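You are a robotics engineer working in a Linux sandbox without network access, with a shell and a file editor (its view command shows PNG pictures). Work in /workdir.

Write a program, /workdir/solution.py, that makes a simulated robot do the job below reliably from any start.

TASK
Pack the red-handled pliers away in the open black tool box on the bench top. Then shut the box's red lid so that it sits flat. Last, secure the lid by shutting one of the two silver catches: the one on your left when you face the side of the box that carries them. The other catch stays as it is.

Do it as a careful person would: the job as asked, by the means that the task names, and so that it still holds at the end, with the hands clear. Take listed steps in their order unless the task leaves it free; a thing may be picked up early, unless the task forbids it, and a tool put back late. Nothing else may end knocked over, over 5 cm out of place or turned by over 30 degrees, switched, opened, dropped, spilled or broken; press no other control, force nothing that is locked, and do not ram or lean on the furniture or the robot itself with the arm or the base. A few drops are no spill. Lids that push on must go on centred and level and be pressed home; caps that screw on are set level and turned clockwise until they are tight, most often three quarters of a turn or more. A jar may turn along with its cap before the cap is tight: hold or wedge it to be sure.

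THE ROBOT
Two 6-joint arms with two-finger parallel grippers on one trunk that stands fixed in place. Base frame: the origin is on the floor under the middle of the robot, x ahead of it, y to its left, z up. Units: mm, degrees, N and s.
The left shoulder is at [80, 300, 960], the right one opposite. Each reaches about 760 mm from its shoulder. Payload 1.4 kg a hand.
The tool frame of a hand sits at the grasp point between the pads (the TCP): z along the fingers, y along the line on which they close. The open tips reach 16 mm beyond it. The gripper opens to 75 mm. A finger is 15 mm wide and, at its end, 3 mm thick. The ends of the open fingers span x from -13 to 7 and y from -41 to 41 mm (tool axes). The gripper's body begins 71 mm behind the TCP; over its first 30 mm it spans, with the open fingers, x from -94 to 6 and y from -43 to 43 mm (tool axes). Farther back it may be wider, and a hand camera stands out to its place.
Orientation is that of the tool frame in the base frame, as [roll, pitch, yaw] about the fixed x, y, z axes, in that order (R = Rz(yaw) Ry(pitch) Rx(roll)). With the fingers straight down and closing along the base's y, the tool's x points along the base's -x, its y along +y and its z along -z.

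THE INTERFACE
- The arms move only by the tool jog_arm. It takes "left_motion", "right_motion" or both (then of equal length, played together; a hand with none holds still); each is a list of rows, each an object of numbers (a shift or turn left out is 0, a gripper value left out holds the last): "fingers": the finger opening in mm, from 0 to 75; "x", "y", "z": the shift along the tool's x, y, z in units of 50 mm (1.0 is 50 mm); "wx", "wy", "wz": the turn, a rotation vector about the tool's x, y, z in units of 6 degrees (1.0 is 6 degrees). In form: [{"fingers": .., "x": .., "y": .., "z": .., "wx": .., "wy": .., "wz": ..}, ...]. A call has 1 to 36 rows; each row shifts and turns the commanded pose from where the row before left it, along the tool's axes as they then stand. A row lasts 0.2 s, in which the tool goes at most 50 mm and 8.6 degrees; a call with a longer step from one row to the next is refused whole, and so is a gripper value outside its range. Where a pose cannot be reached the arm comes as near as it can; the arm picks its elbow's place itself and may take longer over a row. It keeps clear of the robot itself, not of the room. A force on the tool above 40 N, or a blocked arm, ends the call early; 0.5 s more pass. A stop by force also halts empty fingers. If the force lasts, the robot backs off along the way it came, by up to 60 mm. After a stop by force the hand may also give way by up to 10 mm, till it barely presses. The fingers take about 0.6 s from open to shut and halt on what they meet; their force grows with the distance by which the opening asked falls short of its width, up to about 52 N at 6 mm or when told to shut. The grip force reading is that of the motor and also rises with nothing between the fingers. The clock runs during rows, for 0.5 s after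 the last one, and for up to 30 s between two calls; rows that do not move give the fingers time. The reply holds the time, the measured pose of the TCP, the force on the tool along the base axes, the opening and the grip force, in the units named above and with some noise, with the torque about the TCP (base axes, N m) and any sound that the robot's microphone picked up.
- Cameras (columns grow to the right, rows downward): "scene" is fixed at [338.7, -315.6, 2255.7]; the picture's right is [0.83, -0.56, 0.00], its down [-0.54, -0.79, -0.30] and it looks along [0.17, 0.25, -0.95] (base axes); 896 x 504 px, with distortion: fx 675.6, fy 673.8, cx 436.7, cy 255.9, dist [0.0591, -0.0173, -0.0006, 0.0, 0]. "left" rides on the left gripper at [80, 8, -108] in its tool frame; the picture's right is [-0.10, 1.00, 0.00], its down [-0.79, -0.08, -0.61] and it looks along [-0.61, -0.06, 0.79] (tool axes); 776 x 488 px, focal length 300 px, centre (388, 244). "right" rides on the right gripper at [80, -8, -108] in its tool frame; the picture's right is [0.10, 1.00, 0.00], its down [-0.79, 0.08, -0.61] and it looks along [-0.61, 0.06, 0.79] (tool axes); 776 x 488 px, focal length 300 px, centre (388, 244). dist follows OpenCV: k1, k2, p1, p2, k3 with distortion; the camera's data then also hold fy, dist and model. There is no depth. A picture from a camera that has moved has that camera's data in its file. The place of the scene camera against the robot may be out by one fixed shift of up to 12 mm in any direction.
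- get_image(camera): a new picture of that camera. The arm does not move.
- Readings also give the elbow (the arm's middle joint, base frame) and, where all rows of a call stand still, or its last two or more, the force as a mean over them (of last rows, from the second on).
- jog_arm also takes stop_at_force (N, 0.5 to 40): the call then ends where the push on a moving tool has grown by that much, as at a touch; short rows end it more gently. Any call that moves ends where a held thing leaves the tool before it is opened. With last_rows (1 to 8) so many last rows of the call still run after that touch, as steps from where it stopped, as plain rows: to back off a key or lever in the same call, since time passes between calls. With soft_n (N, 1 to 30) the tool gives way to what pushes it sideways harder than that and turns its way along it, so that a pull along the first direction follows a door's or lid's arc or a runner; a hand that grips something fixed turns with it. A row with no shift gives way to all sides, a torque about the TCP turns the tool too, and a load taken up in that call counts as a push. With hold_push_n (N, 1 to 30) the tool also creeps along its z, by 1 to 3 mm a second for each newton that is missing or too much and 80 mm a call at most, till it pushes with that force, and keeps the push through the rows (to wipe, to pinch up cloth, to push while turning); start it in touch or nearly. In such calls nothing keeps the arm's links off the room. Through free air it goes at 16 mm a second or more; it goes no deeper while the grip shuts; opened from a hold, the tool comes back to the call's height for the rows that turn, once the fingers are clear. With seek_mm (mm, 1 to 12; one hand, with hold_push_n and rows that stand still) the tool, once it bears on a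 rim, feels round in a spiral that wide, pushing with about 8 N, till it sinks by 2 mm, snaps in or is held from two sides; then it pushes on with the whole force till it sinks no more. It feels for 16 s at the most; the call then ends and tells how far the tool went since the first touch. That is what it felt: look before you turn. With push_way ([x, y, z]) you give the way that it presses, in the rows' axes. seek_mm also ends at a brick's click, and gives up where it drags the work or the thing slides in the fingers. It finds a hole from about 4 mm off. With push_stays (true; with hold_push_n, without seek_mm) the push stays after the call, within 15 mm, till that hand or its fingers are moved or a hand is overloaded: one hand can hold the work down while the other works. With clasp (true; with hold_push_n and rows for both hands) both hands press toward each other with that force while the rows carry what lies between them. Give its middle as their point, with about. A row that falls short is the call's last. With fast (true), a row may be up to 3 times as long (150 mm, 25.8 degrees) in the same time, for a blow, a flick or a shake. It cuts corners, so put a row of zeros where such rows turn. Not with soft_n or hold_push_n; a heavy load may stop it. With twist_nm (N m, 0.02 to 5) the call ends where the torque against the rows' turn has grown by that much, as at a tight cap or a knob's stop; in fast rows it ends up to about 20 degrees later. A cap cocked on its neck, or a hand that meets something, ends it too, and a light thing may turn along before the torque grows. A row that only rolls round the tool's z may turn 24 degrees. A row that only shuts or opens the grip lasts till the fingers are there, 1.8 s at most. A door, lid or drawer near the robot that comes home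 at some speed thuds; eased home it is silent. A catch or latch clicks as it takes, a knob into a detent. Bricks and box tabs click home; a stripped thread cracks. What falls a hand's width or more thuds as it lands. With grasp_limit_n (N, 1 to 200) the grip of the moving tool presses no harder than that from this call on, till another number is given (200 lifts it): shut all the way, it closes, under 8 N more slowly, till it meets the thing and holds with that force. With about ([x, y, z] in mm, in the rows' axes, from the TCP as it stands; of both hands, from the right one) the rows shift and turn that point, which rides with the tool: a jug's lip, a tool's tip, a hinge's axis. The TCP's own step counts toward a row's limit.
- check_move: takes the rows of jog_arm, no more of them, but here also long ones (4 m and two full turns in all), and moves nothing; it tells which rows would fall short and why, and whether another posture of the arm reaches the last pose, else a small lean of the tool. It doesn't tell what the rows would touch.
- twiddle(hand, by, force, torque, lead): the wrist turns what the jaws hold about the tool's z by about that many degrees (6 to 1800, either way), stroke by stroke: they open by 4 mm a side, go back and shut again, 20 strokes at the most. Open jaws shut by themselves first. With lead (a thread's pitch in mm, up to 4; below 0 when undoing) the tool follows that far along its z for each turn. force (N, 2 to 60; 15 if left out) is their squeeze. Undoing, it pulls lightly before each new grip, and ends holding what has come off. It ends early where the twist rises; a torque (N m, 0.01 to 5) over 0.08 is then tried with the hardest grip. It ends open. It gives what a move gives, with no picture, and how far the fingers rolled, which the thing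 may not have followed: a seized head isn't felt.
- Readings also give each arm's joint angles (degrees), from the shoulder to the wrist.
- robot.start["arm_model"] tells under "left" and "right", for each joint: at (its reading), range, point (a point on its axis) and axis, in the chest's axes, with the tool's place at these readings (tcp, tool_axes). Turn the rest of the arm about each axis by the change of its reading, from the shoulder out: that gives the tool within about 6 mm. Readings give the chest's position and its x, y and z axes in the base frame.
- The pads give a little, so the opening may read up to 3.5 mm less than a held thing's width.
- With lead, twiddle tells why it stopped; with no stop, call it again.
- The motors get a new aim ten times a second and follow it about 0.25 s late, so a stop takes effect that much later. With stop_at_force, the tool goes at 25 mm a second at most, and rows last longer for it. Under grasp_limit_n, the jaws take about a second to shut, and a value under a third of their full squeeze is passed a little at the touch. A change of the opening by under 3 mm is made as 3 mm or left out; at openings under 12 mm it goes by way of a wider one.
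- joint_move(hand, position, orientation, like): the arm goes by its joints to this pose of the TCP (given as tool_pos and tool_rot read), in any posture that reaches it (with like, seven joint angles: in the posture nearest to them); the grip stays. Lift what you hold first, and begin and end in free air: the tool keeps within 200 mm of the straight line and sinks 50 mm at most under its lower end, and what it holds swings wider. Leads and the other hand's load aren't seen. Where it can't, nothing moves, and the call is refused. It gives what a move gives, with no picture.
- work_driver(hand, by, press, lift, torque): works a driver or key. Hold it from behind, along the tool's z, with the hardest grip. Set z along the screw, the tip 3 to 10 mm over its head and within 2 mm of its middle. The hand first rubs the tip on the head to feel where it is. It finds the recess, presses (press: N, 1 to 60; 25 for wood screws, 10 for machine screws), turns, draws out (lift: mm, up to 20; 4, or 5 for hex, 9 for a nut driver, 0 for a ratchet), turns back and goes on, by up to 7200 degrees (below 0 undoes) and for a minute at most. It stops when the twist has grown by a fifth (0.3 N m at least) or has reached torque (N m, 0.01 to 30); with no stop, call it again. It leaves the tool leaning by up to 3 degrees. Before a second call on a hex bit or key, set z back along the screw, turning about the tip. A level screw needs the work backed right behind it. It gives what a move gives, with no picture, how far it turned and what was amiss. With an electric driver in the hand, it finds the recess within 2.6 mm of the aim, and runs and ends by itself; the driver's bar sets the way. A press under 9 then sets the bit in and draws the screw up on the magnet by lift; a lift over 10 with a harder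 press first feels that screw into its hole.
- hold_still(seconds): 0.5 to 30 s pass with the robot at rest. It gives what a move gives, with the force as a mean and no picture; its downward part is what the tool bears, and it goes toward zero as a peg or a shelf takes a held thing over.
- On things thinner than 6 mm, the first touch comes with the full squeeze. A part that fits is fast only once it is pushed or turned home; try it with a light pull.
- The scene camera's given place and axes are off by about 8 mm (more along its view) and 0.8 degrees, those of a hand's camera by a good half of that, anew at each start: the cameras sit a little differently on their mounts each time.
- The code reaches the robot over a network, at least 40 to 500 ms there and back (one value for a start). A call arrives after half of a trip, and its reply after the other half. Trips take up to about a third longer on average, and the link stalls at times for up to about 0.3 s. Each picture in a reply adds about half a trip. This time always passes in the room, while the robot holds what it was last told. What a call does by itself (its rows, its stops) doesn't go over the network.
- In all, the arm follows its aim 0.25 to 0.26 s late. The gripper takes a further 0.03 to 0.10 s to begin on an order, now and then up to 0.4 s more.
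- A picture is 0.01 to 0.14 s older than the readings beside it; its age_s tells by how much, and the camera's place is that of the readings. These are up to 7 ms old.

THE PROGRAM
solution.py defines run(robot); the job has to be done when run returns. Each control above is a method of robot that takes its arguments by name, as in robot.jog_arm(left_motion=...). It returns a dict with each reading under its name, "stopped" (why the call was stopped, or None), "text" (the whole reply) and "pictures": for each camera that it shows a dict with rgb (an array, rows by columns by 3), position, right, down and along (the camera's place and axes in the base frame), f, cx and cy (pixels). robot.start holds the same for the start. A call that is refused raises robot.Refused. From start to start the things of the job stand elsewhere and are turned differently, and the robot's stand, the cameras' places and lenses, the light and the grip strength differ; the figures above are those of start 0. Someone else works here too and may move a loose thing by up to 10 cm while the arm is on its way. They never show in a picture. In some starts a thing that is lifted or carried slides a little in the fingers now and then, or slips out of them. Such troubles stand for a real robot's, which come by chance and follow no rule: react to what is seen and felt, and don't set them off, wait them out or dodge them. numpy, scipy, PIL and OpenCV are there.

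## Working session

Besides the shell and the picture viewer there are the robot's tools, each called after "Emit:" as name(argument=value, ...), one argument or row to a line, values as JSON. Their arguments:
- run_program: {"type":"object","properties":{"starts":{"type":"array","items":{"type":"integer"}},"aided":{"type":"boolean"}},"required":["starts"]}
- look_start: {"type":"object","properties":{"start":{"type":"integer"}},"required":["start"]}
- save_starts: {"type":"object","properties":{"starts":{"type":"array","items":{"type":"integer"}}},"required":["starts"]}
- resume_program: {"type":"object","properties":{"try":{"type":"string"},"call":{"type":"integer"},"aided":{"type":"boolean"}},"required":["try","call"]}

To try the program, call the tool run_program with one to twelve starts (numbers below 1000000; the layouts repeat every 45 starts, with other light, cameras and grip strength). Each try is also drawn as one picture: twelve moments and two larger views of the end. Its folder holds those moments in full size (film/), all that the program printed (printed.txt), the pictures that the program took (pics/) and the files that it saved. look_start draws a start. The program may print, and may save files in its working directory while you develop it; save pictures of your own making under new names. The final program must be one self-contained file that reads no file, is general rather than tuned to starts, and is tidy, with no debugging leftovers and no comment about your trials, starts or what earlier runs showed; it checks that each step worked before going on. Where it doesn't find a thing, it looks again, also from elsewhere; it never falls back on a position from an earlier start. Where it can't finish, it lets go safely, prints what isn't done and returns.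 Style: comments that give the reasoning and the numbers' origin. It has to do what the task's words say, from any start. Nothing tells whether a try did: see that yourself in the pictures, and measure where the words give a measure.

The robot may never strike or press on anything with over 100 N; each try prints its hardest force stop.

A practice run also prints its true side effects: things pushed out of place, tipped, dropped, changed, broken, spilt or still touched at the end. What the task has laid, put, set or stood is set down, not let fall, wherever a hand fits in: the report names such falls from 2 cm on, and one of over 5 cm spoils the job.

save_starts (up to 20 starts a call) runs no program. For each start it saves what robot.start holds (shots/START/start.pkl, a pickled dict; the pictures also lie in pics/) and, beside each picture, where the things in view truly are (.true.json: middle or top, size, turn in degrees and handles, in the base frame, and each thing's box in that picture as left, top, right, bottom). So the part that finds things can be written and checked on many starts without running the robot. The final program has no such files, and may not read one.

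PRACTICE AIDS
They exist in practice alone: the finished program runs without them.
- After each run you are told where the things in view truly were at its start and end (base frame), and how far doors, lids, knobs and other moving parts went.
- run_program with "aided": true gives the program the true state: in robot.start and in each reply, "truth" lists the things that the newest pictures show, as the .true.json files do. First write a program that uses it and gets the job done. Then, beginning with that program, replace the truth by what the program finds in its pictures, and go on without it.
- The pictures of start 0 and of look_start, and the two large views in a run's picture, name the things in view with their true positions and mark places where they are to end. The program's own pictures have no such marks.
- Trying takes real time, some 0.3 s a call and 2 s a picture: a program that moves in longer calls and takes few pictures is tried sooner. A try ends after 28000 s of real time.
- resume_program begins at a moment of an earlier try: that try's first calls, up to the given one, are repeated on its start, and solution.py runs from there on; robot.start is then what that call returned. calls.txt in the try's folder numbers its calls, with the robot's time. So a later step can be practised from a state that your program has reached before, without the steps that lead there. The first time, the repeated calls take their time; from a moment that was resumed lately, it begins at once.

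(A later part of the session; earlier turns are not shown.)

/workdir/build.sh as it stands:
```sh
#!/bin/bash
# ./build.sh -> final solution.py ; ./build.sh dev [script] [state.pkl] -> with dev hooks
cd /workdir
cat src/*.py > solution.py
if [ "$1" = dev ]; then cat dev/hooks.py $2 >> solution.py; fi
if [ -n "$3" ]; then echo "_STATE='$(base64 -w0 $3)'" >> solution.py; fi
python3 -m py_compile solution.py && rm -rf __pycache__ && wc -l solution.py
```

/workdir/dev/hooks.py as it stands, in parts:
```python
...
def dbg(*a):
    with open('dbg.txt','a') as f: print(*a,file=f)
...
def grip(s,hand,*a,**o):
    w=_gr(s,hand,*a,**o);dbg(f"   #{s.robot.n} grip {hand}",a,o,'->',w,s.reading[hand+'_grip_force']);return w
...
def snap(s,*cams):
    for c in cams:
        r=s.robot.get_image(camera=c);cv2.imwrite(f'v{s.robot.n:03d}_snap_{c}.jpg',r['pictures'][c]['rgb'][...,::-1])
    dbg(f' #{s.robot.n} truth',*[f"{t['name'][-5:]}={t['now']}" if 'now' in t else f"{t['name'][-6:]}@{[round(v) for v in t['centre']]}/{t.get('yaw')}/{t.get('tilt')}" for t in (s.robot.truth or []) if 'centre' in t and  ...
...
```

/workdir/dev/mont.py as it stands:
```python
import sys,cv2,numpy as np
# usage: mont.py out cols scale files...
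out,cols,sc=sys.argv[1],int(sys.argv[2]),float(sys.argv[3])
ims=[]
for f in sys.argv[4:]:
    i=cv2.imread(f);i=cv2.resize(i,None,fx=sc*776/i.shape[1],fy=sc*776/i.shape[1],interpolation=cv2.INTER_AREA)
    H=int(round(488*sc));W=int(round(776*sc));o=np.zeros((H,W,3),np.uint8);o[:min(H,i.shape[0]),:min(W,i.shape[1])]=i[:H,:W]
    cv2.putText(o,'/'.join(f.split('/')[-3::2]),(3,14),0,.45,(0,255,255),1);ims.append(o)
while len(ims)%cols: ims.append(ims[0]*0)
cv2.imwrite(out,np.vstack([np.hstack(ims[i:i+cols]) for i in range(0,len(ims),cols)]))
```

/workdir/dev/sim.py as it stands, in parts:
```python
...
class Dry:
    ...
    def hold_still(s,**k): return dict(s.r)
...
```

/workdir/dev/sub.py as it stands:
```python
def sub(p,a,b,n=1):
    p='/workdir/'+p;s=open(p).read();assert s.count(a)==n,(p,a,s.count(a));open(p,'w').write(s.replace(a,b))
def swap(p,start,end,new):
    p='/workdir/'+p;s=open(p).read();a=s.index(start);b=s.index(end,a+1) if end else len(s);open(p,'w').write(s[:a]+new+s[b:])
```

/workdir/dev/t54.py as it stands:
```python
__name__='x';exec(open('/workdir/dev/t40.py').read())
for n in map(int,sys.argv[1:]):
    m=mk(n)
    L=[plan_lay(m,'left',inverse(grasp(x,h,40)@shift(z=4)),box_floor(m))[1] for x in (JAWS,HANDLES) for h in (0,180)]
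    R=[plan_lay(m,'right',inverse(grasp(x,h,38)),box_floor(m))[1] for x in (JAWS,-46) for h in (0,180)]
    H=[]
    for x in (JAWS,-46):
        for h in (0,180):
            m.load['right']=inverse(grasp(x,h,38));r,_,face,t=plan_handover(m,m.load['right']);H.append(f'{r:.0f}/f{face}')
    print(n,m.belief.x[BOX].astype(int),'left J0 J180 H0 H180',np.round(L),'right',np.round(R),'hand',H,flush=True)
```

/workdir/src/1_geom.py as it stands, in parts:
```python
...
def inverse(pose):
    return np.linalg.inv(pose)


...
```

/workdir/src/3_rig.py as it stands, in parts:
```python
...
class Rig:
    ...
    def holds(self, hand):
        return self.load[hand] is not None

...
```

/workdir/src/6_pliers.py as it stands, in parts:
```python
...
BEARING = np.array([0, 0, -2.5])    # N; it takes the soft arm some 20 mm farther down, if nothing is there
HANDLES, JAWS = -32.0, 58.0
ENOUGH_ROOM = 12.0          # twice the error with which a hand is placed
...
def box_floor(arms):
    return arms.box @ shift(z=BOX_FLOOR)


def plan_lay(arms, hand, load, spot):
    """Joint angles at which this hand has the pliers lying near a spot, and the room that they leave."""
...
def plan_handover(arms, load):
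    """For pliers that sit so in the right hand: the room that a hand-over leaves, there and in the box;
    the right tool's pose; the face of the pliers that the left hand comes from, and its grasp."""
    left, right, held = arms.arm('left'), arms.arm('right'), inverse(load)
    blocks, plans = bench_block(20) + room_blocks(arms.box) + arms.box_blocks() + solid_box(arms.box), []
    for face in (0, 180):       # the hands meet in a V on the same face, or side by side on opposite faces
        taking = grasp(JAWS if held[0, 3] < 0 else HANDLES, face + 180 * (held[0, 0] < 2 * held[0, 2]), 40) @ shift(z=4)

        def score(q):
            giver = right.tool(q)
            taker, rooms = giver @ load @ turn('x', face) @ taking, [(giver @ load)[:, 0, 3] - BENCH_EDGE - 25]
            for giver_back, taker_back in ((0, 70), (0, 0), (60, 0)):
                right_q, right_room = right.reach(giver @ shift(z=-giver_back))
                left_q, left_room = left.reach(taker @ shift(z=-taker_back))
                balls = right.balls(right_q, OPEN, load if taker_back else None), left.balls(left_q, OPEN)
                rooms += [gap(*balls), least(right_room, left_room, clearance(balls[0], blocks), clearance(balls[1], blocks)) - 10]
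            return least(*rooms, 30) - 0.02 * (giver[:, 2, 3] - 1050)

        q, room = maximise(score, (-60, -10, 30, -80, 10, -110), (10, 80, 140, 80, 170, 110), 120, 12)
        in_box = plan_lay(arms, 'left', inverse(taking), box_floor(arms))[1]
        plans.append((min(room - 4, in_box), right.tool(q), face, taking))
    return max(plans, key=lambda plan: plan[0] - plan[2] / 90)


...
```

Emit:
resume_program(
  try="042_start60",
  call=36,
  aided=true,
)

```text
start 60: the program ran to its end; ended at 170 s after 22 calls; force stops 0; side effects: none; picture: runs/045_start60/film.png
truly, at the start (base frame, mm): pliers middle [670.0, -211.0, 868.0], turned -120.0 degrees; tool box top [710.0, -2.0, 863.0], turned 0.0 degrees; tool box lid middle [710.0, 173.0, 1078.0], turned to 105.0 degrees (shut 0.0, open 105.0); tool box left catch middle [598.0, -145.0, 939.0], turned to 90.0 degrees (shut 0.0, open 90.0); rubber mallet middle [650.0, 450.0, 889.0], turned -80.0 degrees; oily hose clamp middle [680.0, -476.0, 866.0], turned 0.0 degrees; oily hose clamp middle [680.0, -606.0, 866.0], turned 0.0 degrees; tool box middle [710.0, -2.0, 921.0], turned 0.0 degrees
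truly, at the end (base frame, mm): pliers middle [767.0, 44.0, 872.0], turned 166.0 degrees; tool box top [710.0, -2.0, 863.0], turned 0.0 degrees; tool box lid middle [710.0, 173.0, 1078.0], turned to 105.0 degrees (shut 0.0, open 105.0); tool box left catch middle [598.0, -145.0, 939.0], turned to 90.0 degrees (shut 0.0, open 90.0); rubber mallet middle [650.0, 450.0, 889.0], turned -80.0 degrees; oily hose clamp middle [680.0, -476.0, 866.0], turned 0.0 degrees
truly, parts that move: tool box lid turns from 0 (shut) to 105 (open) degrees: 105 at the start, 105 to 105 on the way, 105 at the end; tool box left catch turns from 0 (shut) to 90 (open) degrees: 90 at the start, 90 to 90 on the way, 90 at the end; tool box right catch turns from 0 (shut) to 90 (open) degrees: 90 at the start, 90 to 90 on the way, 90 at the end
```

```bash
cd /workdir && cat > lg.sh <<'EOF'
#!/bin/bash
# lg.sh run [width] : a whole log, compact
grep -v "KEPT\|settle 0x" /workdir/runs/$1/dbg.txt | sed -e 's/dq \[[^]]*\]//' -e 's/array//g' -e 's/np.float64//' -e 's/  */ /g' -e 's/, (\[[^]]*\]))/)/' -e 's/tcp-in-box //' -e 's/ x lid=105.0 catch=90.0//' -e 's/\.0\([],) ]\)/\1/g' -e 's/; the commanded pose is now the measured one//' | cut -c1-${2:-120}
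EOF
chmod +x lg.sh; ./lg.sh 045_start60 | head -70
```

```text
 plan_landing right 21.1 points 1 steep 2 tilt [55, 55]
== lay_down #0 right 
 plan_landing right 21.1 points 1 steep 2 tilt [55, 55]
 #1 fix_aim right True
 #2 t=120 r to [ 674.3 18.8 1145.9] err [-3.7 0.2 -3.2] F [8.2, 4.2, 2.9] w 24.7 
 #3 see_swing right False best 16 23 as is 15 23 moved [ 0. 0. 0. -0. -0. 0.]
 #4 look right True (54, 61) tries 1 box [701.3 -11.8 -0.6] moved [ 2. -1.3 -3.8] [-0.4 0.4 0.2 3.7 1.2 -2.7] [ 1.8 0.6 
 #5 t=125 r to [ 673.6 18.8 1145.9] err [-1.3 0.1 -7.7] F [0, 0.3, -1.6] w 24.7 
 #6 settle 1x err [ 0.7 -0.2 -2.2]
 #7 t=130 r to [ 683.7 23.2 1097.4] err [-0.4 -0.8 3.9] F [-8, -4.2, -5.1] w 24.7 
 #8 t=132 r to [ 690.4 26.1 1048.2] err [-0.3 -0.5 6. ] F [-8.2, -4, -3.2] w 24.1 
 #9 t=135 r to [693.7 27.4 998.7] err [-0.3 -0.2 5.1] F [-11.9, -6, -4.6] w 24.1 
 #10 t=137 r to [693.7 26.9 949.2] err [-0.2 -0.2 5.3] F [-9.8, -5.7, -4.2] w 24.1 
 #11 t=140 r to [690.2 24.8 900. ] err [ 2.3 -0.1 10.5] F [8.1, 4.6, -0.1] w 24.1 
 #12 t=142 r to [688.4 23.8 884.4] err [ 6.2 3.2 23. ] F [-12.2, -6.2, -1.8] w 23.9 
 #13 t=145 r to [694.6 27. 907.4] err [-1.4 1.5 -8.1] F [3.5, 1.3, 1.5] w 23.9 ('push', [0, 0, -4])
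 #14 grip right (0, 2) {} -> 24.8 5.5
 #15 t=148 r to [688.4 23.8 884.4] err [2.1 2.1 4.2] F [-9.3, -4.9, 0] w 24.7 ('push', [0, 0, -3])
 #16 grip right (42.7,) {} -> 42.7 0.2
 #17 t=157 r to [ 673.6 18.8 1145.9] err [ 1.9 1.1 -1.8] F [2, 1.3, -0.4] w 42.7 
 #18 truth pliers@[767, 44, 872]/166.0/1 ol box@[710, -2, 921]/0.0/0
 #19 t=162 r to [ 552.3 -70.8 1090.5] err [0.1 1. 1.8] F [-1.5, -0.4, -1.7] w 42.7 
 #20 look right True (92, 92) tries 1 box [701.5 -12.1 -0.5] moved [-2.3 2.8 1.6] [-0.4 0.3 0.1 3.6 1. -2.9] [ 0.2 1.9 -
 #20 pliers True (60, 92) tries 16 [759.2 30.1 167.4] 0 [([767, 44, 872], 166)]
 #21 t=169 r to [ 270. -340. 1010.] err [-2.6 0.1 0.2] F [2, 0.6, 1.9] w 42.7 
 #22 truth pliers@[767, 44, 872]/166.0/1
```

```bash
cd /workdir/runs/045_start60 && ls film pics; sed -n 35,42p calls.txt | cut -c1-200; python3 /workdir/dev/mont.py /tmp/m.png 3 0.8 v003_swing.jpg v004_right.jpg $(ls film/* | sed -n 7,10p)
```

```text
film:
00_105s.png
01_113s.png
02_121s.png
03_127s.png
04_135s.png
05_142s.png
06_142s.png
07_150s.png
08_157s.png
09_169s.png
10_170s.png
11_170s.png

pics:
056_right.json
056_right.png
057_right.json
057_right.png
075_scene.json
075_scene.png
077_right.json
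077_right.png
080_scene.json
080_scene.png
35 105.4 s get_image
36 112.5 s jog_arm
37 114.5 s joint_move
38 120.5 s jog_arm
39 121.0 s get_image
40 122.7 s get_image
41 125.0 s jog_arm
42 126.9 s jog_arm
```

```bash
cd /workdir/runs/045_start60 && python3 /workdir/dev/mont.py /tmp/m.png 3 0.8 v003_swing.jpg $(ls film/* | sed -n 1,5p)
```

```text
(no output)
```

View /tmp/m.png

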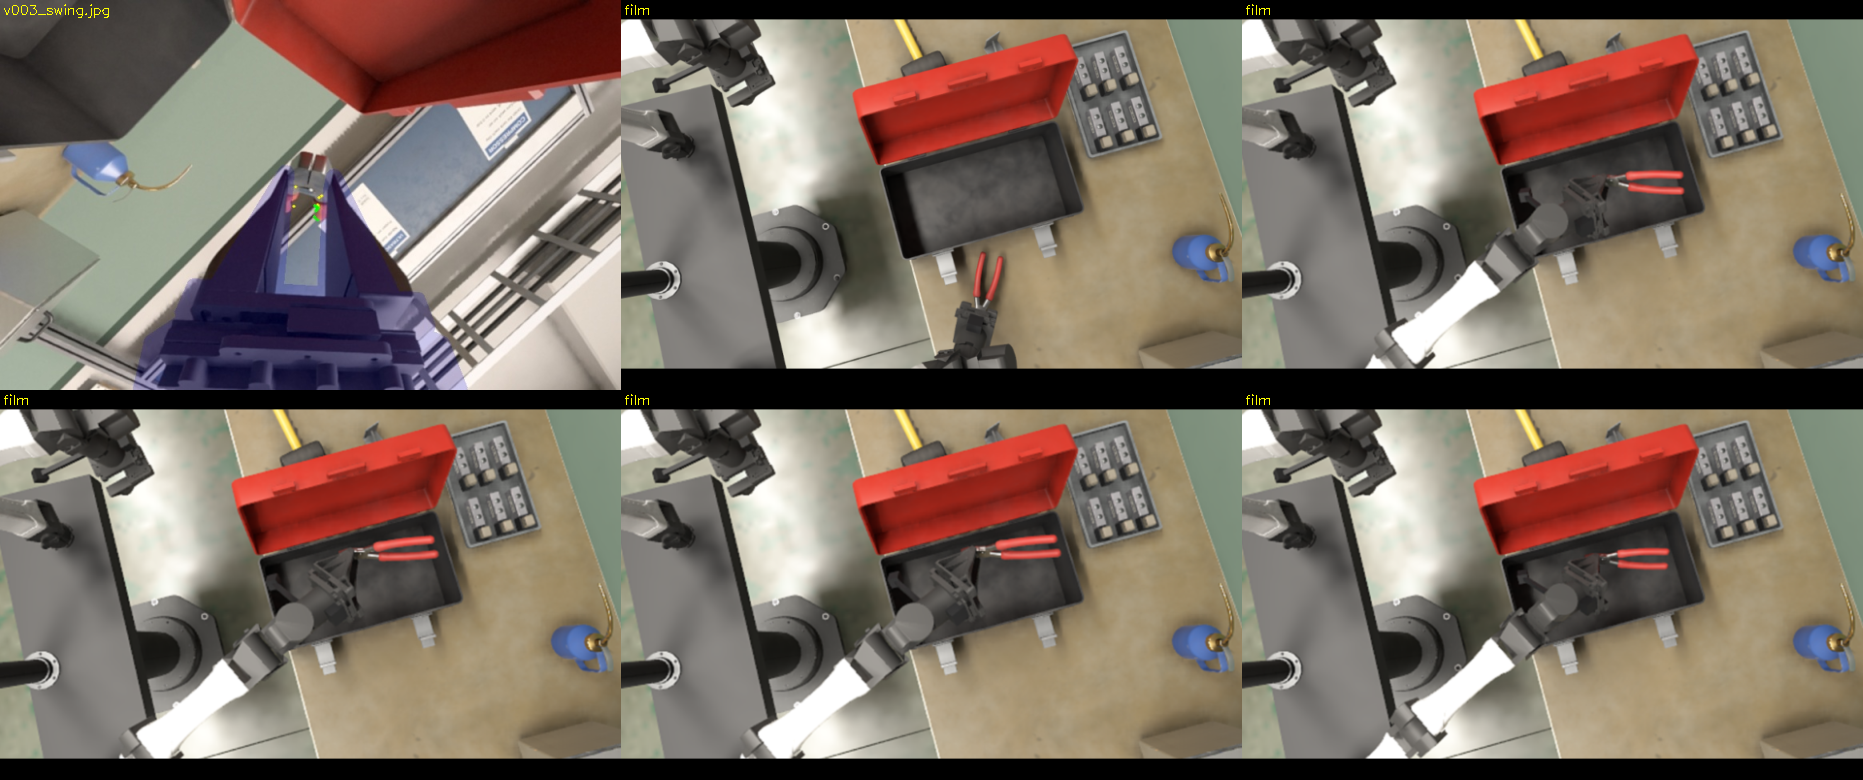

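```bash
cd /workdir && python3 - <<'EOF'
exec(open('/workdir/dev/sub.py').read())
sub('src/6_pliers.py',"HANDLES, JAWS = -32.0, 58.0","HANDLES, JAWS = -32.0, 49.0         # where the pliers' sides run parallel, as near to their centre of mass as may be")
sub('src/6_pliers.py',"""        in_box = plan_lay(arms, 'left', inverse(taking), box_floor(arms))[1]
""","""        in_box = plan_lay(arms, 'left', inverse(taking), box_floor(arms))[1]
""")
EOF
cat > dev/x61.py <<'EOF'
_ss2=see_swing;_done=[]
def see_swing(arms,hand):
    import inspect
    where='hand_over' if 'hand_over' in [f.function for f in inspect.stack()[:4]] else 'lay'
    if where not in _done:
        _done.append(where);arms.grip(hand,0,2);arms.robot.hold_still(seconds=1.0);arms.grip(hand,0);snap(arms,'scene')
        if not arms.holds(hand): return True
    return _ss2(arms,hand)
STEPS=STEPS[:2]
EOF
./build.sh dev dev/x61.py; (python3 dev/t54.py 3 9 14 19 > /tmp/a.txt 2>&1 &) ; python3 dev/t54.py 15 0 2 4; cat /tmp/a.txt;  timeout 500 python3 dev/sim.py 3
```

```text
1937 solution.py
15 [710  -2   0] left J0 J180 H0 H180 [10. 16.  9. 19.] right [ 8. 17. 14. 21.] hand ['9/f180', '19/f180', '16/f0', '16/f180']
0 [677 -30   4] left J0 J180 H0 H180 [12. 15. 10. 18.] right [22. 23. 22. 23.] hand ['10/f180', '18/f180', '15/f0', '15/f180']
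2 [691 -43   9] left J0 J180 H0 H180 [-1.  3. -0.  6.] right [21. 23. 22. 23.] hand ['-0/f180', '6/f180', '3/f0', '3/f180']
4 [660 -19   0] left J0 J180 H0 H180 [22. 22. 21. 22.] right [23. 23. 23. 23.] hand ['21/f180', '21/f0', '22/f0', '22/f180']
3 [668 122 -11] left J0 J180 H0 H180 [24. 24. 24. 24.] right [-1. -0.  1. -2.] hand ['24/f180', '24/f0', '24/f0', '24/f180']
9 [667  70   7] left J0 J180 H0 H180 [23. 23. 23. 23.] right [ 9. 18. 16. 21.] hand ['23/f180', '23/f0', '23/f0', '23/f180']
14 [723  64   1] left J0 J180 H0 H180 [15. 21. 16. 22.] right [-3. -0.  0. -1.] hand ['16/f180', '22/f180', '21/f0', '21/f180']
19 [682 130  21] left J0 J180 H0 H180 [16. 18. 15. 19.] right [-2. -0. -0.  5.] hand ['15/f180', '19/f180', '18/f0', '18/f180']
3 dry ok 23.8
```

```bash
cd /workdir && ls && wc -l src/* && cat dev/x61.py && cat build.sh
```

```text
build.sh
dev
ev.sh
lg.sh
old
pics
pl.sh
runs
sh2.sh
shots
show.sh
solution.py
src
start0
summ.py
summ2.py
  290 src/1_geom.py
  255 src/2_vision.py
  245 src/3_rig.py
  152 src/4_sight.py
  153 src/5_moves.py
  438 src/6_pliers.py
  203 src/7_lid.py
   52 src/8_run.py
 1788 total
_ss2=see_swing;_done=[]
def see_swing(arms,hand):
    import inspect
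    where='hand_over' if 'hand_over' in [f.function for f in inspect.stack()[:4]] else 'lay'
    if where not in _done:
        _done.append(where);arms.grip(hand,0,2);arms.robot.hold_still(seconds=1.0);arms.grip(hand,0);snap(arms,'scene')
        if not arms.holds(hand): return True
    return _ss2(arms,hand)
STEPS=STEPS[:2]
#!/bin/bash
# ./build.sh -> final solution.py ; ./build.sh dev [script] [state.pkl] -> with dev hooks
cd /workdir
cat src/*.py > solution.py
if [ "$1" = dev ]; then cat dev/hooks.py $2 >> solution.py; fi
if [ -n "$3" ]; then echo "_STATE='$(base64 -w0 $3)'" >> solution.py; fi
python3 -m py_compile solution.py && rm -rf __pycache__ && wc -l solution.py
```

```bash
cd /workdir && cat src/1_geom.py src/2_vision.py
```

```text
import contextlib
import itertools

import cv2
import numpy as np
from scipy import ndimage
from scipy.spatial.transform import Rotation


class Trouble(Exception):
    """A step cannot be finished; the text says what is wrong."""


# ---------------------------------------------------------------- geometry
# Poses are 4 x 4 matrices in mm, angles are degrees. All of these helpers take
# stacks of values, so that a planner can judge thousands of poses at once.

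def shift(x=0.0, y=0.0, z=0.0):
    xyz = np.stack(np.broadcast_arrays(x, y, z), -1)
    pose = np.tile(np.eye(4), xyz.shape[:-1] + (1, 1))
    pose[..., :3, 3] = xyz
    return pose


def turn(axis, degrees):
    angle = np.radians(degrees)
    j, k = {'x': (1, 2), 'y': (2, 0), 'z': (0, 1)}[axis]
    pose = np.tile(np.eye(4), np.shape(angle) + (1, 1))
    pose[..., j, j] = pose[..., k, k] = np.cos(angle)
    pose[..., k, j], pose[..., j, k] = np.sin(angle), -np.sin(angle)
    return pose


def displacement(d):
    """The pose for six numbers: a shift and a rotation vector."""
    d = np.asarray(d, float)
    pose = shift(d[..., 0], d[..., 1], d[..., 2])
    rotation = Rotation.from_rotvec(d[..., 3:].reshape(-1, 3), degrees=True)
    pose[..., :3, :3] = rotation.as_matrix().reshape(d.shape[:-1] + (3, 3))
    return pose


def difference(a, b):
    """The displacement that leads from pose a to pose b, in a's axes."""
    step = inverse(a) @ b
    return np.concatenate([step[..., :3, 3], Rotation.from_matrix(step[..., :3, :3]).as_rotvec(degrees=True)], -1)


def inverse(pose):
    return np.linalg.inv(pose)


def carry(pose, points):
    """Points (n x 3) of a frame, as seen from outside that frame."""
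    return np.asarray(points) @ np.swapaxes(pose[..., :3, :3], -1, -2) + pose[..., None, :3, 3]


def length(v):
    return np.linalg.norm(v, axis=-1)


def unit(v):
    return v / (length(v)[..., None] + 1e-9)


def least(*values):
    return np.min(np.broadcast_arrays(*values), axis=0)


def slopes(function, x, step=0.05):
    """Numerical derivatives of a function, one for each entry of x, in the last axis."""
    base = function(x)
    return np.stack([(function(x + e) - base) / step for e in np.eye(len(x)) * step], -1)


def maximise(score, low, high, count=250, rounds=10):
    """Search a box of parameters: sample it, then resample ever closer round the best."""
    rng = np.random.default_rng(0)
    low, high = np.array(low, float), np.array(high, float)
    x = np.vstack([(low + high) / 2, rng.uniform(low, high, (count * 5, len(low)))])
    value = np.concatenate([score(part) for part in np.array_split(x, 5)])
    for i in range(rounds):
        best = np.argsort(-value)[:16]
        spread = 0.12 * 0.7 ** i * (high - low) * rng.normal(size=(count, len(low)))
        new = np.clip(x[rng.choice(best, count)] + spread, low, high)
        x, value = np.vstack([x[best], new]), np.concatenate([value[best], score(new)])
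    return x[value.argmax()], value.max()


# ---------------------------------------------------------------- the arms
# Link lengths and joint ranges are those of robot.start["arm_model"], without
# its idle third entry. The left arm is the mirror image of the right one.

SIDE = {'left': 1, 'right': -1}
OTHER = {'left': 'right', 'right': 'left'}
JOINT_LOW = np.array([-148, -88, 2, -88, 2, -118.0])
JOINT_HIGH = np.array([173, 118, 175, 88, 178, 118.0])
UPPER_ARM, FOREARM, FOREARM_ANGLE = 264.0, np.hypot(245, 60), np.degrees(np.arctan2(60, 245))
WRIST_TO_TCP = shift(44, 0, 166.3)
STIFFNESS = np.array([80, 80, 80, 10, 10, 10.0])    # N m/rad, from the joints' give under a known push
OPEN = 75.0
DOWN = turn('y', 180)                               # fingers down, camera toward the robot
TIP, TIP_RADIUS = shift(z=11), 5.0                  # the shut fingers' end, taken as a ball
WRIST_BALLS = np.array([(-58, 0, 0, 34), (-80, 0, 0, 34), (0, 0, -74, 42), (-40, 0, -45, 28)], float)
FOREARM_BALLS = np.array([(-x, 0, 0, 36) for x in (50, 100, 150, 200, 250)], float)
# Which of an arm's balls count, where part of the hand is meant to touch something.
BEYOND_TIPS, BEYOND_FINGERS = np.r_[6:15, 21:56], np.r_[30:56]


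def joint_room(q):
    """A degree counts as 3 mm; 3 degrees are kept for the joints' unknown offsets."""
    return 3 * (np.minimum(q - JOINT_LOW, JOINT_HIGH - q).min(-1) - 3)


class Arm:
    """The motion and the bulk of one arm, whose shoulder stands so many mm off its nominal place."""

    def __init__(self, hand, off=(0, 0, 0)):
        self.side = SIDE[hand]
        self.shoulder = shift(*np.add((60, 300 * self.side, 960), off))

    def links(self, q):
        """The frames of the forearm's end, the wrist and the tool for joint angles q."""
        q, s = np.moveaxis(np.asarray(q, float), -1, 0), -self.side
        forearm = (self.shoulder @ turn('z', s * q[0]) @ shift(x=20) @ turn('y', q[1])
                   @ shift(z=UPPER_ARM) @ turn('y', q[2] - 90) @ shift(245, 0, 60))
        wrist = forearm @ turn('y', q[3] + 90) @ shift(z=74)
        return forearm, wrist, wrist @ turn('x', s * (q[4] - 90)) @ turn('z', s * q[5]) @ WRIST_TO_TCP

    def tool(self, q):
        return self.links(q)[2]

    def reach(self, tool):
        """Joint angles for a tool pose, and the room left to the arm's limits (about mm; below 0: none)."""
        s = -self.side
        wrist = inverse(self.shoulder) @ tool @ inverse(WRIST_TO_TCP)
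        heading = np.degrees(np.arctan2(wrist[..., 1, 3], wrist[..., 0, 3]))
        wrist = turn('z', -heading) @ wrist
        pitch = np.arctan2(wrist[..., 0, 2], wrist[..., 2, 2])
        rest = turn('y', -np.degrees(pitch)) @ wrist
        ahead, up = wrist[..., 0, 3] - 20 - 74 * np.sin(pitch), wrist[..., 2, 3] - 74 * np.cos(pitch)
        span = np.hypot(ahead, up)
        bend = np.arccos(np.clip((span ** 2 - UPPER_ARM ** 2 - FOREARM ** 2) / (2 * UPPER_ARM * FOREARM), -1, 1))
        q2 = np.degrees(np.arctan2(ahead, up) - np.arctan2(FOREARM * np.sin(bend), UPPER_ARM + FOREARM * np.cos(bend)))
        q3 = np.degrees(bend) + FOREARM_ANGLE
        q4 = (np.degrees(pitch) - q2 - q3 + 180) % 360 - 180
        q5 = 90 + s * np.degrees(np.arctan2(-rest[..., 1, 2], rest[..., 2, 2]))
        q6 = s * np.degrees(np.arctan2(-rest[..., 0, 1], rest[..., 0, 0]))
        q = np.stack([s * heading, q2, q3, q4, q5, q6], -1)
        # In the last 2.5 mm of stretch (11 degrees of bend) the elbow's friction alone reads as a force of 40 N.
        return q, least(4 * (UPPER_ARM + FOREARM - 2.5 - span), joint_room(q))

    def joints(self, tool):
        return self.reach(tool)[0]

    def bearing(self, place):
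        """The heading from the shoulder to a place."""
        return np.degrees(np.arctan2(place[..., 1] - self.shoulder[1, 3], place[..., 0] - self.shoulder[0, 3]))

    def give(self, q, force):
        """How far beyond q the soft joints must be aimed for the TCP to push with this force."""
        here, there = self.tool(q)[..., None, :3, 3], self.tool(q[..., None, :] + 0.05 * np.eye(6))[..., :3, 3]
        return np.degrees((there - here) @ force / (1000 * np.radians(0.05)) / STIFFNESS)

    def parts(self, q, opening):
        """The arm as convex groups of balls, (centres, radii) for each, from its data sheet and its side views."""
        sections = [(13, -6, 4, 4), (0, -10, 4, 6), (-15, -22, 3, 9), (-30, -40, 1, 13), (-45, -60, -2, 18), (-60, -76, -6, 24)]
        fingers = [[(x, side * (opening + thick) / 2, z, thick / 2)
                    for z, back, front, thick in sections for x in np.linspace(back, front, 2 if z > -20 else 3)]
                   for side in (-1, 1)]
        rail = [(x, y, -80, 14) for x in (-80, -44, -8) for y in (-36, 0, 36)]
        motors = [(-44, 0, z, 32) for z in (-112, -145, -178)] + [(-82, 0, -100, 16)]
        camera = [(86, 8 * self.side, -116, 18)] + [(x, 6 * self.side, -115, 7) for x in (10, 35, 58)]
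        forearm, wrist, tool = self.links(q)
        groups = [(tool, np.array(part, float)) for part in fingers + [rail, motors, camera]]
        groups += [(wrist, WRIST_BALLS), (forearm, FOREARM_BALLS)]
        return [(carry(frame, part[:, :3]), part[:, 3]) for frame, part in groups]

    def balls(self, q, opening, load=None):
        """All balls of the arm, and after them those of the pliers if it holds them in the pose load."""
        centres, radii = zip(*self.parts(q, opening), *([] if load is None else [pliers_balls(self.tool(q) @ load)]))
        return np.concatenate(centres, -2), np.concatenate(radii)

    def blocks(self, q):
        """The arm as an obstacle to the other one."""
        forearm, wrist, tool = self.links(q)
        return [(tool, (-30, -45, -30), (8, 45, 16)), (tool, (-94, -62, -100), (8, 62, -30)),
                (tool, (-76, -32, -210), (-12, 32, -100)), (tool, (0, -26, -134), (104, 26, -98)),
                (wrist, (-114, -40, -116), (42, 40, 34)), (forearm, (-290, -40, -60), (40, 40, 40))]


# ---------------------------------------------------------------- the things
# Sizes were measured in calibrated pictures. The box's frame has its origin on the
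# bench under its middle, x along the box away from the robot and y toward the hinge.

BENCH, BENCH_EDGE = 860.0, 530.0                    # its top, and the farthest that its front edge lies
BOX_FLOOR, RIM, LID_TOP = 3.0, 123.0, 178.0
HINGE, LID_OPEN = (106.0, RIM), 105.0
# The catches are on the -y side. Facing that side one looks along +y, with -x on one's left.
LEFT_CATCH, RIGHT_CATCH, CATCH_OPEN = -112.0, 112.0, 90.0


def lid_frame(angle):
    """Carries points of the shut lid to where they are at this opening angle."""
    return shift(0, *HINGE) @ turn('x', -angle) @ inverse(shift(0, *HINGE))


def catch_frame(x, angle):
    """Origin on the pivot; the plate runs 70 mm along z, with its outer face at y = -15."""
    return shift(x, -108, 91) @ turn('x', angle)


# The pliers' frame has x toward the head, y across the handles, and its origin at their middle.
PLIERS_HEIGHT = 8.0                                 # of that origin, when they lie flat
PIVOT, PLIERS_CENTRE = 46.0, 10.0                   # the x of the rivet, and of their centre of mass
PLIERS_WEIGHT = np.array([0, 0, 2.0])               # N, going by the arm's sag
PLIERS_BALLS = np.array([(x, side * y, 0, 7) for side in (-1, 1) for x, y in
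                         ((-80, 20), (-58, 21), (-36, 20), (-14, 19), (8, 15), (34, 6), (56, 5), (79, 1))], float)


def spread_out(points, spread):
    """Where points of the shut pliers are when the handles stand open by this angle."""
    x, y = points[:, 0] - PIVOT, points[:, 1]
    angle = np.radians(np.asarray(spread)[..., None] / 2) * np.sign(x * y)
    return np.stack([PIVOT + x * np.cos(angle) - y * np.sin(angle), x * np.sin(angle) + y * np.cos(angle), points[:, 2] + 0 * angle], -1)


def pliers_balls(pose, spread=0.0):
    return carry(pose, spread_out(PLIERS_BALLS[:, :3], spread)), PLIERS_BALLS[:, 3]


def pliers_width(x, spread=0.0):
    return np.interp(x, [-86, -40, -10, 12, 32, 70, 86], [53, 54, 50, 44, 24, 24, 13]) + np.abs(x - PIVOT) * np.radians(spread)


# ---------------------------------------------------------------- clearance
# An obstacle is a block: (frame, low corner, high corner).

def block_distance(points, frame, low, high):
    low, high = np.array(low, np.float32), np.array(high, np.float32)
    local = carry(inverse(frame).astype(np.float32), points)
    x, y, z = (np.abs(local[..., i] - (low[i] + high[i]) / 2) - (high[i] - low[i]) / 2 for i in range(3))
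    outside = np.sqrt(np.maximum(x, 0) ** 2 + np.maximum(y, 0) ** 2 + np.maximum(z, 0) ** 2)
    return outside + np.minimum(np.maximum(np.maximum(x, y), z), 0)


def clearance(balls, blocks, which=slice(None)):
    centres, radii = balls[0][..., which, :].astype(np.float32), balls[1][which]
    return least(*[(block_distance(centres, *block) - radii).min(-1) for block in blocks])


def gap(balls, others):
    a, b = balls[0].astype(np.float32), others[0].astype(np.float32)
    square = (a * a).sum(-1)[..., None] + (b * b).sum(-1)[..., None, :] - 2 * a @ np.swapaxes(b, -1, -2)
    return (np.sqrt(np.maximum(square, 0)) - (balls[1][:, None] + others[1]).astype(np.float32)).min((-1, -2))


def bench_block(layer=0):
    return [(np.eye(4), (470, -1200, 700), (1300, 1200, BENCH + layer))]


def room_blocks(box):
    """The robot's trunk and mast, and room kept free for what else stands on the bench."""
    base = np.eye(4)
    return [(base, (-150, -450, 0), (150, 450, 890)), (base, (-150, -60, 0), (40, 60, 2000)),
            (base, (870, -1200, BENCH), (1300, 1200, 1120)), (base, (380, 590, BENCH), (900, 1200, 1010)),
            (base, (470, -1200, BENCH), (900, -680, 1120)), (box, (-260, 104, 0), (400, 600, 62))]


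def body_blocks(box):
    return [(box, (-200, -104, 0), (-196, 104, RIM)), (box, (196, -104, 0), (200, 104, RIM)),
            (box, (-200, -104, 0), (200, -100, RIM)), (box, (-200, 100, 0), (200, 104, RIM))]


def solid_box(box):
    return [(box, (-200, -104, 0), (200, 104, RIM))]


def lid_block(box, angle):
    return [(box @ lid_frame(angle), (-200, -104, RIM), (200, 104, LID_TOP))]


def lid_fittings(box, angle):
    """The carry bar, and the keepers and lip on the lid's free edge."""
    frame = box @ lid_frame(angle)
    return [(frame, (-76, -8, LID_TOP), (76, 8, 220)), (frame, (-132, -120, RIM), (132, -104, RIM + 16))]


def catch_block(box, x, angle=CATCH_OPEN):
    return [(box @ catch_frame(x, angle), (-18, -15, 0), (18, 1, 70))]


# ---------------------------------------------------------------- pictures

DARK, RED, GREY = 0, 1, 2


def given_pose(picture):
    pose = shift(*picture['position'])
    axes = np.column_stack([picture['right'], picture['down'], picture['along']])
    pose[:3, :3] = Rotation.from_matrix(axes).as_matrix()
    return pose


class View:
    """A picture, with maps of its darkness, redness and greyness and of where the robot hides things."""

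    def __init__(self, picture):
        self.given = given_pose(picture)
        self.pose = self.given
        self.focal = np.array([picture['f'], picture.get('fy', picture['f'])], float)
        self.centre = np.array([picture['cx'], picture['cy']], float)
        self.distortion = np.array(picture.get('dist', np.zeros(5)), float)
        self.rgb = cv2.GaussianBlur(np.asarray(picture['rgb'], np.float32), (0, 0), 0.7)
        red, green, blue = np.moveaxis(self.rgb, -1, 0)
        # The maps are ratios, so the exposure drops out. The wooden bench stays under
        # a redness of about 0.12; the lid and the handles lie near 0.4.
        redness = np.clip(((red - green) / (red + green + 15) - 0.12) / 0.3, 0, 1)
        self.maps = np.stack([-np.log(red + 15), redness, 2 * (blue - red) / (blue + red + 15)])
        self.hidden = np.zeros(red.shape, np.uint8)

    def pixels(self, points):
        """Pixels of points that are given in the camera's frame."""
        k1, k2, p1, p2, k3 = self.distortion
        x, y = np.moveaxis(np.clip(points[..., :2] / np.maximum(points[..., 2:], 5), -3, 3), -1, 0)
        r2 = np.minimum(x * x + y * y, 2)
        gain = 1 + k1 * r2 + k2 * r2 ** 2 + k3 * r2 ** 3
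        bent = [x * gain + 2 * p1 * x * y + p2 * (r2 + 2 * x * x), y * gain + 2 * p2 * x * y + p1 * (r2 + 2 * y * y)]
        return np.stack(bent, -1) * self.focal + self.centre

    def project(self, points):
        return self.pixels(carry(inverse(self.pose), points))

    def on_level(self, pixels, height):
        """Where the rays of these pixels meet a level plane."""
        matrix = np.array([[self.focal[0], 0, self.centre[0]], [0, self.focal[1], self.centre[1]], [0, 0, 1]])
        flat = cv2.undistortPoints(np.asarray(pixels, float).reshape(-1, 1, 2), matrix, self.distortion)[:, 0]
        rays = np.c_[flat, np.ones(len(flat))] @ self.pose[:3, :3].T
        return self.pose[:3, 3] + rays * (height - self.pose[2, 3]) / np.minimum(rays[:, 2:], -1e-3)

    def hide(self, points, margin):
        """Mark the convex hull of these points, and so many pixels round it, as hidden."""
        local = carry(inverse(self.pose), points)
        local = local[local[:, 2] > 15]
        if len(local) > 2:
            hull = cv2.convexHull(self.pixels(local).astype(np.int32))
            cv2.fillConvexPoly(self.hidden, hull, 1)
            cv2.polylines(self.hidden, [hull], True, 1, 2 * margin)

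    def hide_balls(self, centres, radii, margin):
        spokes = np.vstack([np.eye(3), -np.eye(3), 0.58 * corners((-1, -1, -1), (1, 1, 1))])
        self.hide((centres[:, None] + radii[:, None, None] * spokes).reshape(-1, 3), margin)

    def shows(self, pixels):
        rows, columns = self.hidden.shape
        inside = ((pixels > 3) & (pixels < (columns - 4, rows - 4))).all(-1)
        column, row = np.moveaxis(np.where(inside[..., None], pixels, 0).astype(int), -1, 0)
        return inside & (self.hidden[row, column] == 0)


def corners(low, high):
    return np.array([(x, y, z) for x in (low[0], high[0]) for y in (low[1], high[1]) for z in (low[2], high[2])], float)


def sample(maps, kind, pixels):
    where = [np.broadcast_to(kind, pixels.shape[:-1]), pixels[..., 1], pixels[..., 0]]
    return ndimage.map_coordinates(maps, where, order=1, mode='nearest')


def behind(eye, points, frame, low, high):
    """Which points a block hides from the eye."""
    eye, points = carry(inverse(frame), eye[None]), carry(inverse(frame), points)
    ray = points - eye + 1e-9
    a, b = (np.array(low) - eye) / ray, (np.array(high) - eye) / ray
    return np.maximum(np.minimum(a, b).max(-1), 0) < np.minimum(np.maximum(a, b).min(-1), 1)


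def shell_edges(bottom, top, wider=0.0):
    """Points on the edges of the box's rounded 400 x 208 shell: (place, direction, two face normals)."""
    radius, up = 14, np.array([0, 0, 1.0])
    angles = np.radians(np.concatenate([90 * k + np.linspace(0, 90, 5) for k in range(4)]))
    ring = np.repeat([(1, 1, 0), (-1, 1, 0), (-1, -1, 0), (1, -1, 0)], 5, 0) * (199 - radius, 103.5 + wider - radius, 0)
    ring = ring + radius * np.c_[np.cos(angles), np.sin(angles), 0 * angles] + (0, wider, 0)
    sides = unit(np.cross(np.roll(ring, -1, 0) - ring, up))
    edges = []
    for i, (a, b) in enumerate(zip(ring, np.roll(ring, -1, 0))):
        for start, end, face in ((a + bottom * up, b + bottom * up, -up), (a + top * up, b + top * up, up),
                                 (a + bottom * up, a + top * up, sides[i - 1])):
            count = int(round(length(end - start) / 10))
            edges += [(start + (end - start) * (k + 0.5) / count, unit(end - start), sides[i], face) for k in range(count)]
    return np.array(edges)


BODY_EDGES, LID_EDGES = shell_edges(1.3, RIM - 0.8), shell_edges(RIM, LID_TOP - 0.3, 1.2)
LID_EDGES = LID_EDGES[(np.abs(LID_EDGES[:, 0] - (0, -104, RIM)) > (140, 2, 2)).any(1)]     # keepers and a lip break that edge


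def box_outline(eye, lid_angle):
    """The outlines of the dark body and the red lid, as seen from a point of the box's frame.

    An outline is (points, unit vectors that lead out of it, the map in which it shows)."""
    body = (np.eye(4), (-198, -102, 2), (198, 102, RIM - 2))
    lid = (lid_frame(lid_angle), (-198, -102, RIM + 2), (198, 102, LID_TOP - 2))
    parts = []
    for edges, frame, screen, kind in ((BODY_EDGES, body[0], lid, DARK), (LID_EDGES, lid[0], body, RED)):
        points = carry(frame, edges[:, 0])
        along, face_a, face_b = np.moveaxis(edges[:, 1:] @ frame[:3, :3].T, 1, 0)
        sight = eye - points
        keep = ((face_a * sight).sum(1) * (face_b * sight).sum(1) < 0) & ~behind(eye, points, *screen)
        keep &= length(points[:, 1:] - HINGE) > 14      # there the two parts run into each other
        if kind == DARK:        # against the lid the body is no darker in every light
            keep &= ~behind(eye, eye + 3 * (points - eye), *screen)
        out = unit(np.cross(along, sight))
        out *= np.sign((out * (face_a + face_b)).sum(1))[:, None]
        parts.append((points[keep], out[keep], np.full(keep.sum(), kind)))
    return [np.concatenate(column) for column in zip(*parts)]


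def pliers_outline(eye):
    """The outline of the pliers' two red handles and grey head, as seen from a point of their frame."""
    x = np.linspace(-80, 10, 16)
    y, radius = np.interp(x, [-80, -45, -10, 10], [20.3, 20.7, 18.3, 14.7]), np.interp(x, [-80, 0, 10], [6.3, 7, 7.7])
    points, outs = [], []
    for side in (-1, 1):
        axis = np.c_[x, side * y, 0 * x]
        sight = unit(eye - axis)
        across = unit(np.cross(np.gradient(axis, axis=0), sight))
        lengthwise = np.cross(sight, across)
        for k, out in [(slice(None), across), (slice(None), -across),
                       ([0] * 3, unit(-lengthwise[0] + np.outer([-0.5, 0, 0.5], across[0]))),
                       ([-1] * 3, 0.7 * unit(lengthwise[-1] + np.outer([-0.5, 0, 0.5], across[-1])))]:
            points.append(axis[k] + out * radius[k, None])
            outs.append(unit(out))
    kinds = np.r_[np.full(sum(map(len, points)), RED), np.full(16, GREY)]
    x = np.linspace(50, 82, 8)
    for side in (-1, 1):                # the jaws' flanks mirror the bench, so only their face shows grey
        points.append(np.c_[x, side * np.interp(x, [68, 86], [12, 6]), np.full(8, 5.5 * np.sign(eye[2]))])
        outs.append(np.tile((0, side, 0), (8, 1)))
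    return np.vstack(points), np.vstack(outs), kinds


def fingers_outline(opening):
    """The outline of the fingers as their own camera sees it, in the tool's frame."""
    profile = np.array([(-46.2, 0, -45), (-15.6, 0, 3.7), (-3.9, 0, 16), (6, 0, 16), (6, 3, 16), (6, 7.2, -9.9), (6.3, 21.6, -45)])
    pieces = [(a + (b - a) * (k + 0.5) / count, b - a)
              for a, b, count in zip(profile, profile[1:], (10, 4, 3, 3, 8, 8)) for k in range(count)]

    def outline(eye):
        points, outs = [], []
        for side in (-1, 1):
            place, along = np.moveaxis((np.array(pieces) + [(0, opening / 2, 0), (0, 0, 0)]) * (1, side, 1), 1, 0)
            points.append(place)
            outs.append(side * unit(np.cross(eye - place, along)))
        return np.vstack(points), np.vstack(outs), np.full(2 * len(pieces), DARK)

    return outline


class Match:
    """An outline fitted to a picture.

    place(d) gives the thing's pose in the camera's frame for so many parameters d, each
    expected to be 0 give or take 1; bend(d, points) gives its shape. The result is d, what the edges
    alone tell about it (information), and how many of the outline's visible points found an edge."""

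    def __init__(self, view, outline, place, bend, count, width, screens):
        self.view, self.outline, self.place, self.bend, self.screens = view, outline, place, bend, screens
        self.d = np.zeros(count)
        self.information, self.found, self.share, self.seen = np.zeros((count, count)), 0, 0.0, 0
        if self.search(width):
            self.refine()

    @property
    def quality(self):
        return self.found * self.share

    def visible(self):
        pose = self.place(self.d)
        points, out, kind = self.outline(inverse(pose)[:3, 3])
        local = carry(pose, self.bend(self.d, points))
        keep = (local[:, 2] > 30) & self.view.shows(self.view.pixels(local))
        for block in self.screens:
            keep &= ~behind(self.view.pose[:3, 3], carry(self.view.pose, local), *block)
        return points[keep], out[keep], kind[keep]

    def search(self, width):
        """Coarse: the most contrast between so many mm inside the outline and as far outside."""
        points, out, kind = self.visible()
        if len(points) < 12:
            return False
        scale = self.view.focal[0] / np.median(carry(self.place(self.d), points)[:, 2])

        def best(width, centre, extent):
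            maps = np.stack([cv2.GaussianBlur(m, (0, 0), np.clip(0.6 * width * scale, 1, 9)) for m in self.view.maps])

            def contrast(d):
                poses, bent = self.place(d), self.bend(d, points)
                inner, outer = (self.view.pixels(carry(poses, bent + s * width * out)) for s in (-1, 1))
                step = np.clip(sample(maps, kind, inner) - sample(maps, kind, outer), -0.3, 0.6)
                return (step * np.where(kind == RED, 1.5, 1)).sum(-1) - 0.3 * (d * d).sum(-1)

            return maximise(contrast, centre - extent, centre + extent, 200, 8)

        # A wide band finds the outline from farther off, but other things can mislead it.
        tries = best(width, self.d, 2.5), best(width, best(2.5 * width, self.d, 3)[0], 0.8)
        self.d = max(tries, key=lambda found: found[1])[0]
        return True

    def refine(self):
        """Fine: robust least squares on the strongest edge across each point of the outline."""
        for span in (9, 6, 4, 3, 3, 2):
            points, out, kind = self.visible()
            if len(points) < 12:
                return

            def at(d, aside=0):
                return self.view.pixels(carry(self.place(d), self.bend(d, points) + aside))

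            pixels = at(self.d)
            normal = unit(at(self.d, out) - pixels)
            offset, strength = self.edges(pixels, normal, kind, span)
            slope = slopes(lambda d: (at(d) * normal).sum(-1), self.d, 0.01)
            step = 0 * self.d
            for _ in range(6):      # neighbouring points err alike, so each counts as 2 pixels uncertain
                weight = (strength > 0.15) / (1 + ((offset - slope @ step) * 3 / span) ** 2) ** 2 / 4
                self.information = slope.T @ (slope * weight[:, None])
                step = np.linalg.solve(self.information + np.eye(len(step)), slope.T @ (weight * offset) - self.d)
            self.d = self.d + step
        hits = (strength > 0.15) & (np.abs(offset) < 1.6)
        self.found, self.seen, self.share = hits.sum(), len(hits), hits.mean()

    def edges(self, pixels, normal, kind, span):
        offsets = np.arange(-span - 1, span + 1.1, 0.5)
        values = sample(self.view.maps, kind[:, None], pixels[:, None] + offsets[:, None] * normal[:, None])
        drop, offsets = values[:, :-4] - values[:, 4:], offsets[2:-2]
        i = np.clip((drop * (1 - 0.4 * (offsets / span) ** 2)).argmax(1), 1, len(offsets) - 2)
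        a, b, c = (drop[np.arange(len(i)), i + k] for k in (-1, 0, 1))
        return offsets[i] + 0.5 * np.clip((c - a) / (2 * np.maximum(2 * b - a - c, 1e-6)), -1, 1), b


def red_patches(view):
    """The pixels of each visible red patch, the largest first."""
    count, labels, stats, _ = cv2.connectedComponentsWithStats(((view.maps[RED] > 0.5) & (view.hidden == 0)).astype(np.uint8))
    order = 1 + np.argsort(-stats[1:, cv2.CC_STAT_AREA])
    return [np.argwhere(labels == k)[:, ::-1] for k in order[:12] if stats[k, cv2.CC_STAT_AREA] >= 25]
```

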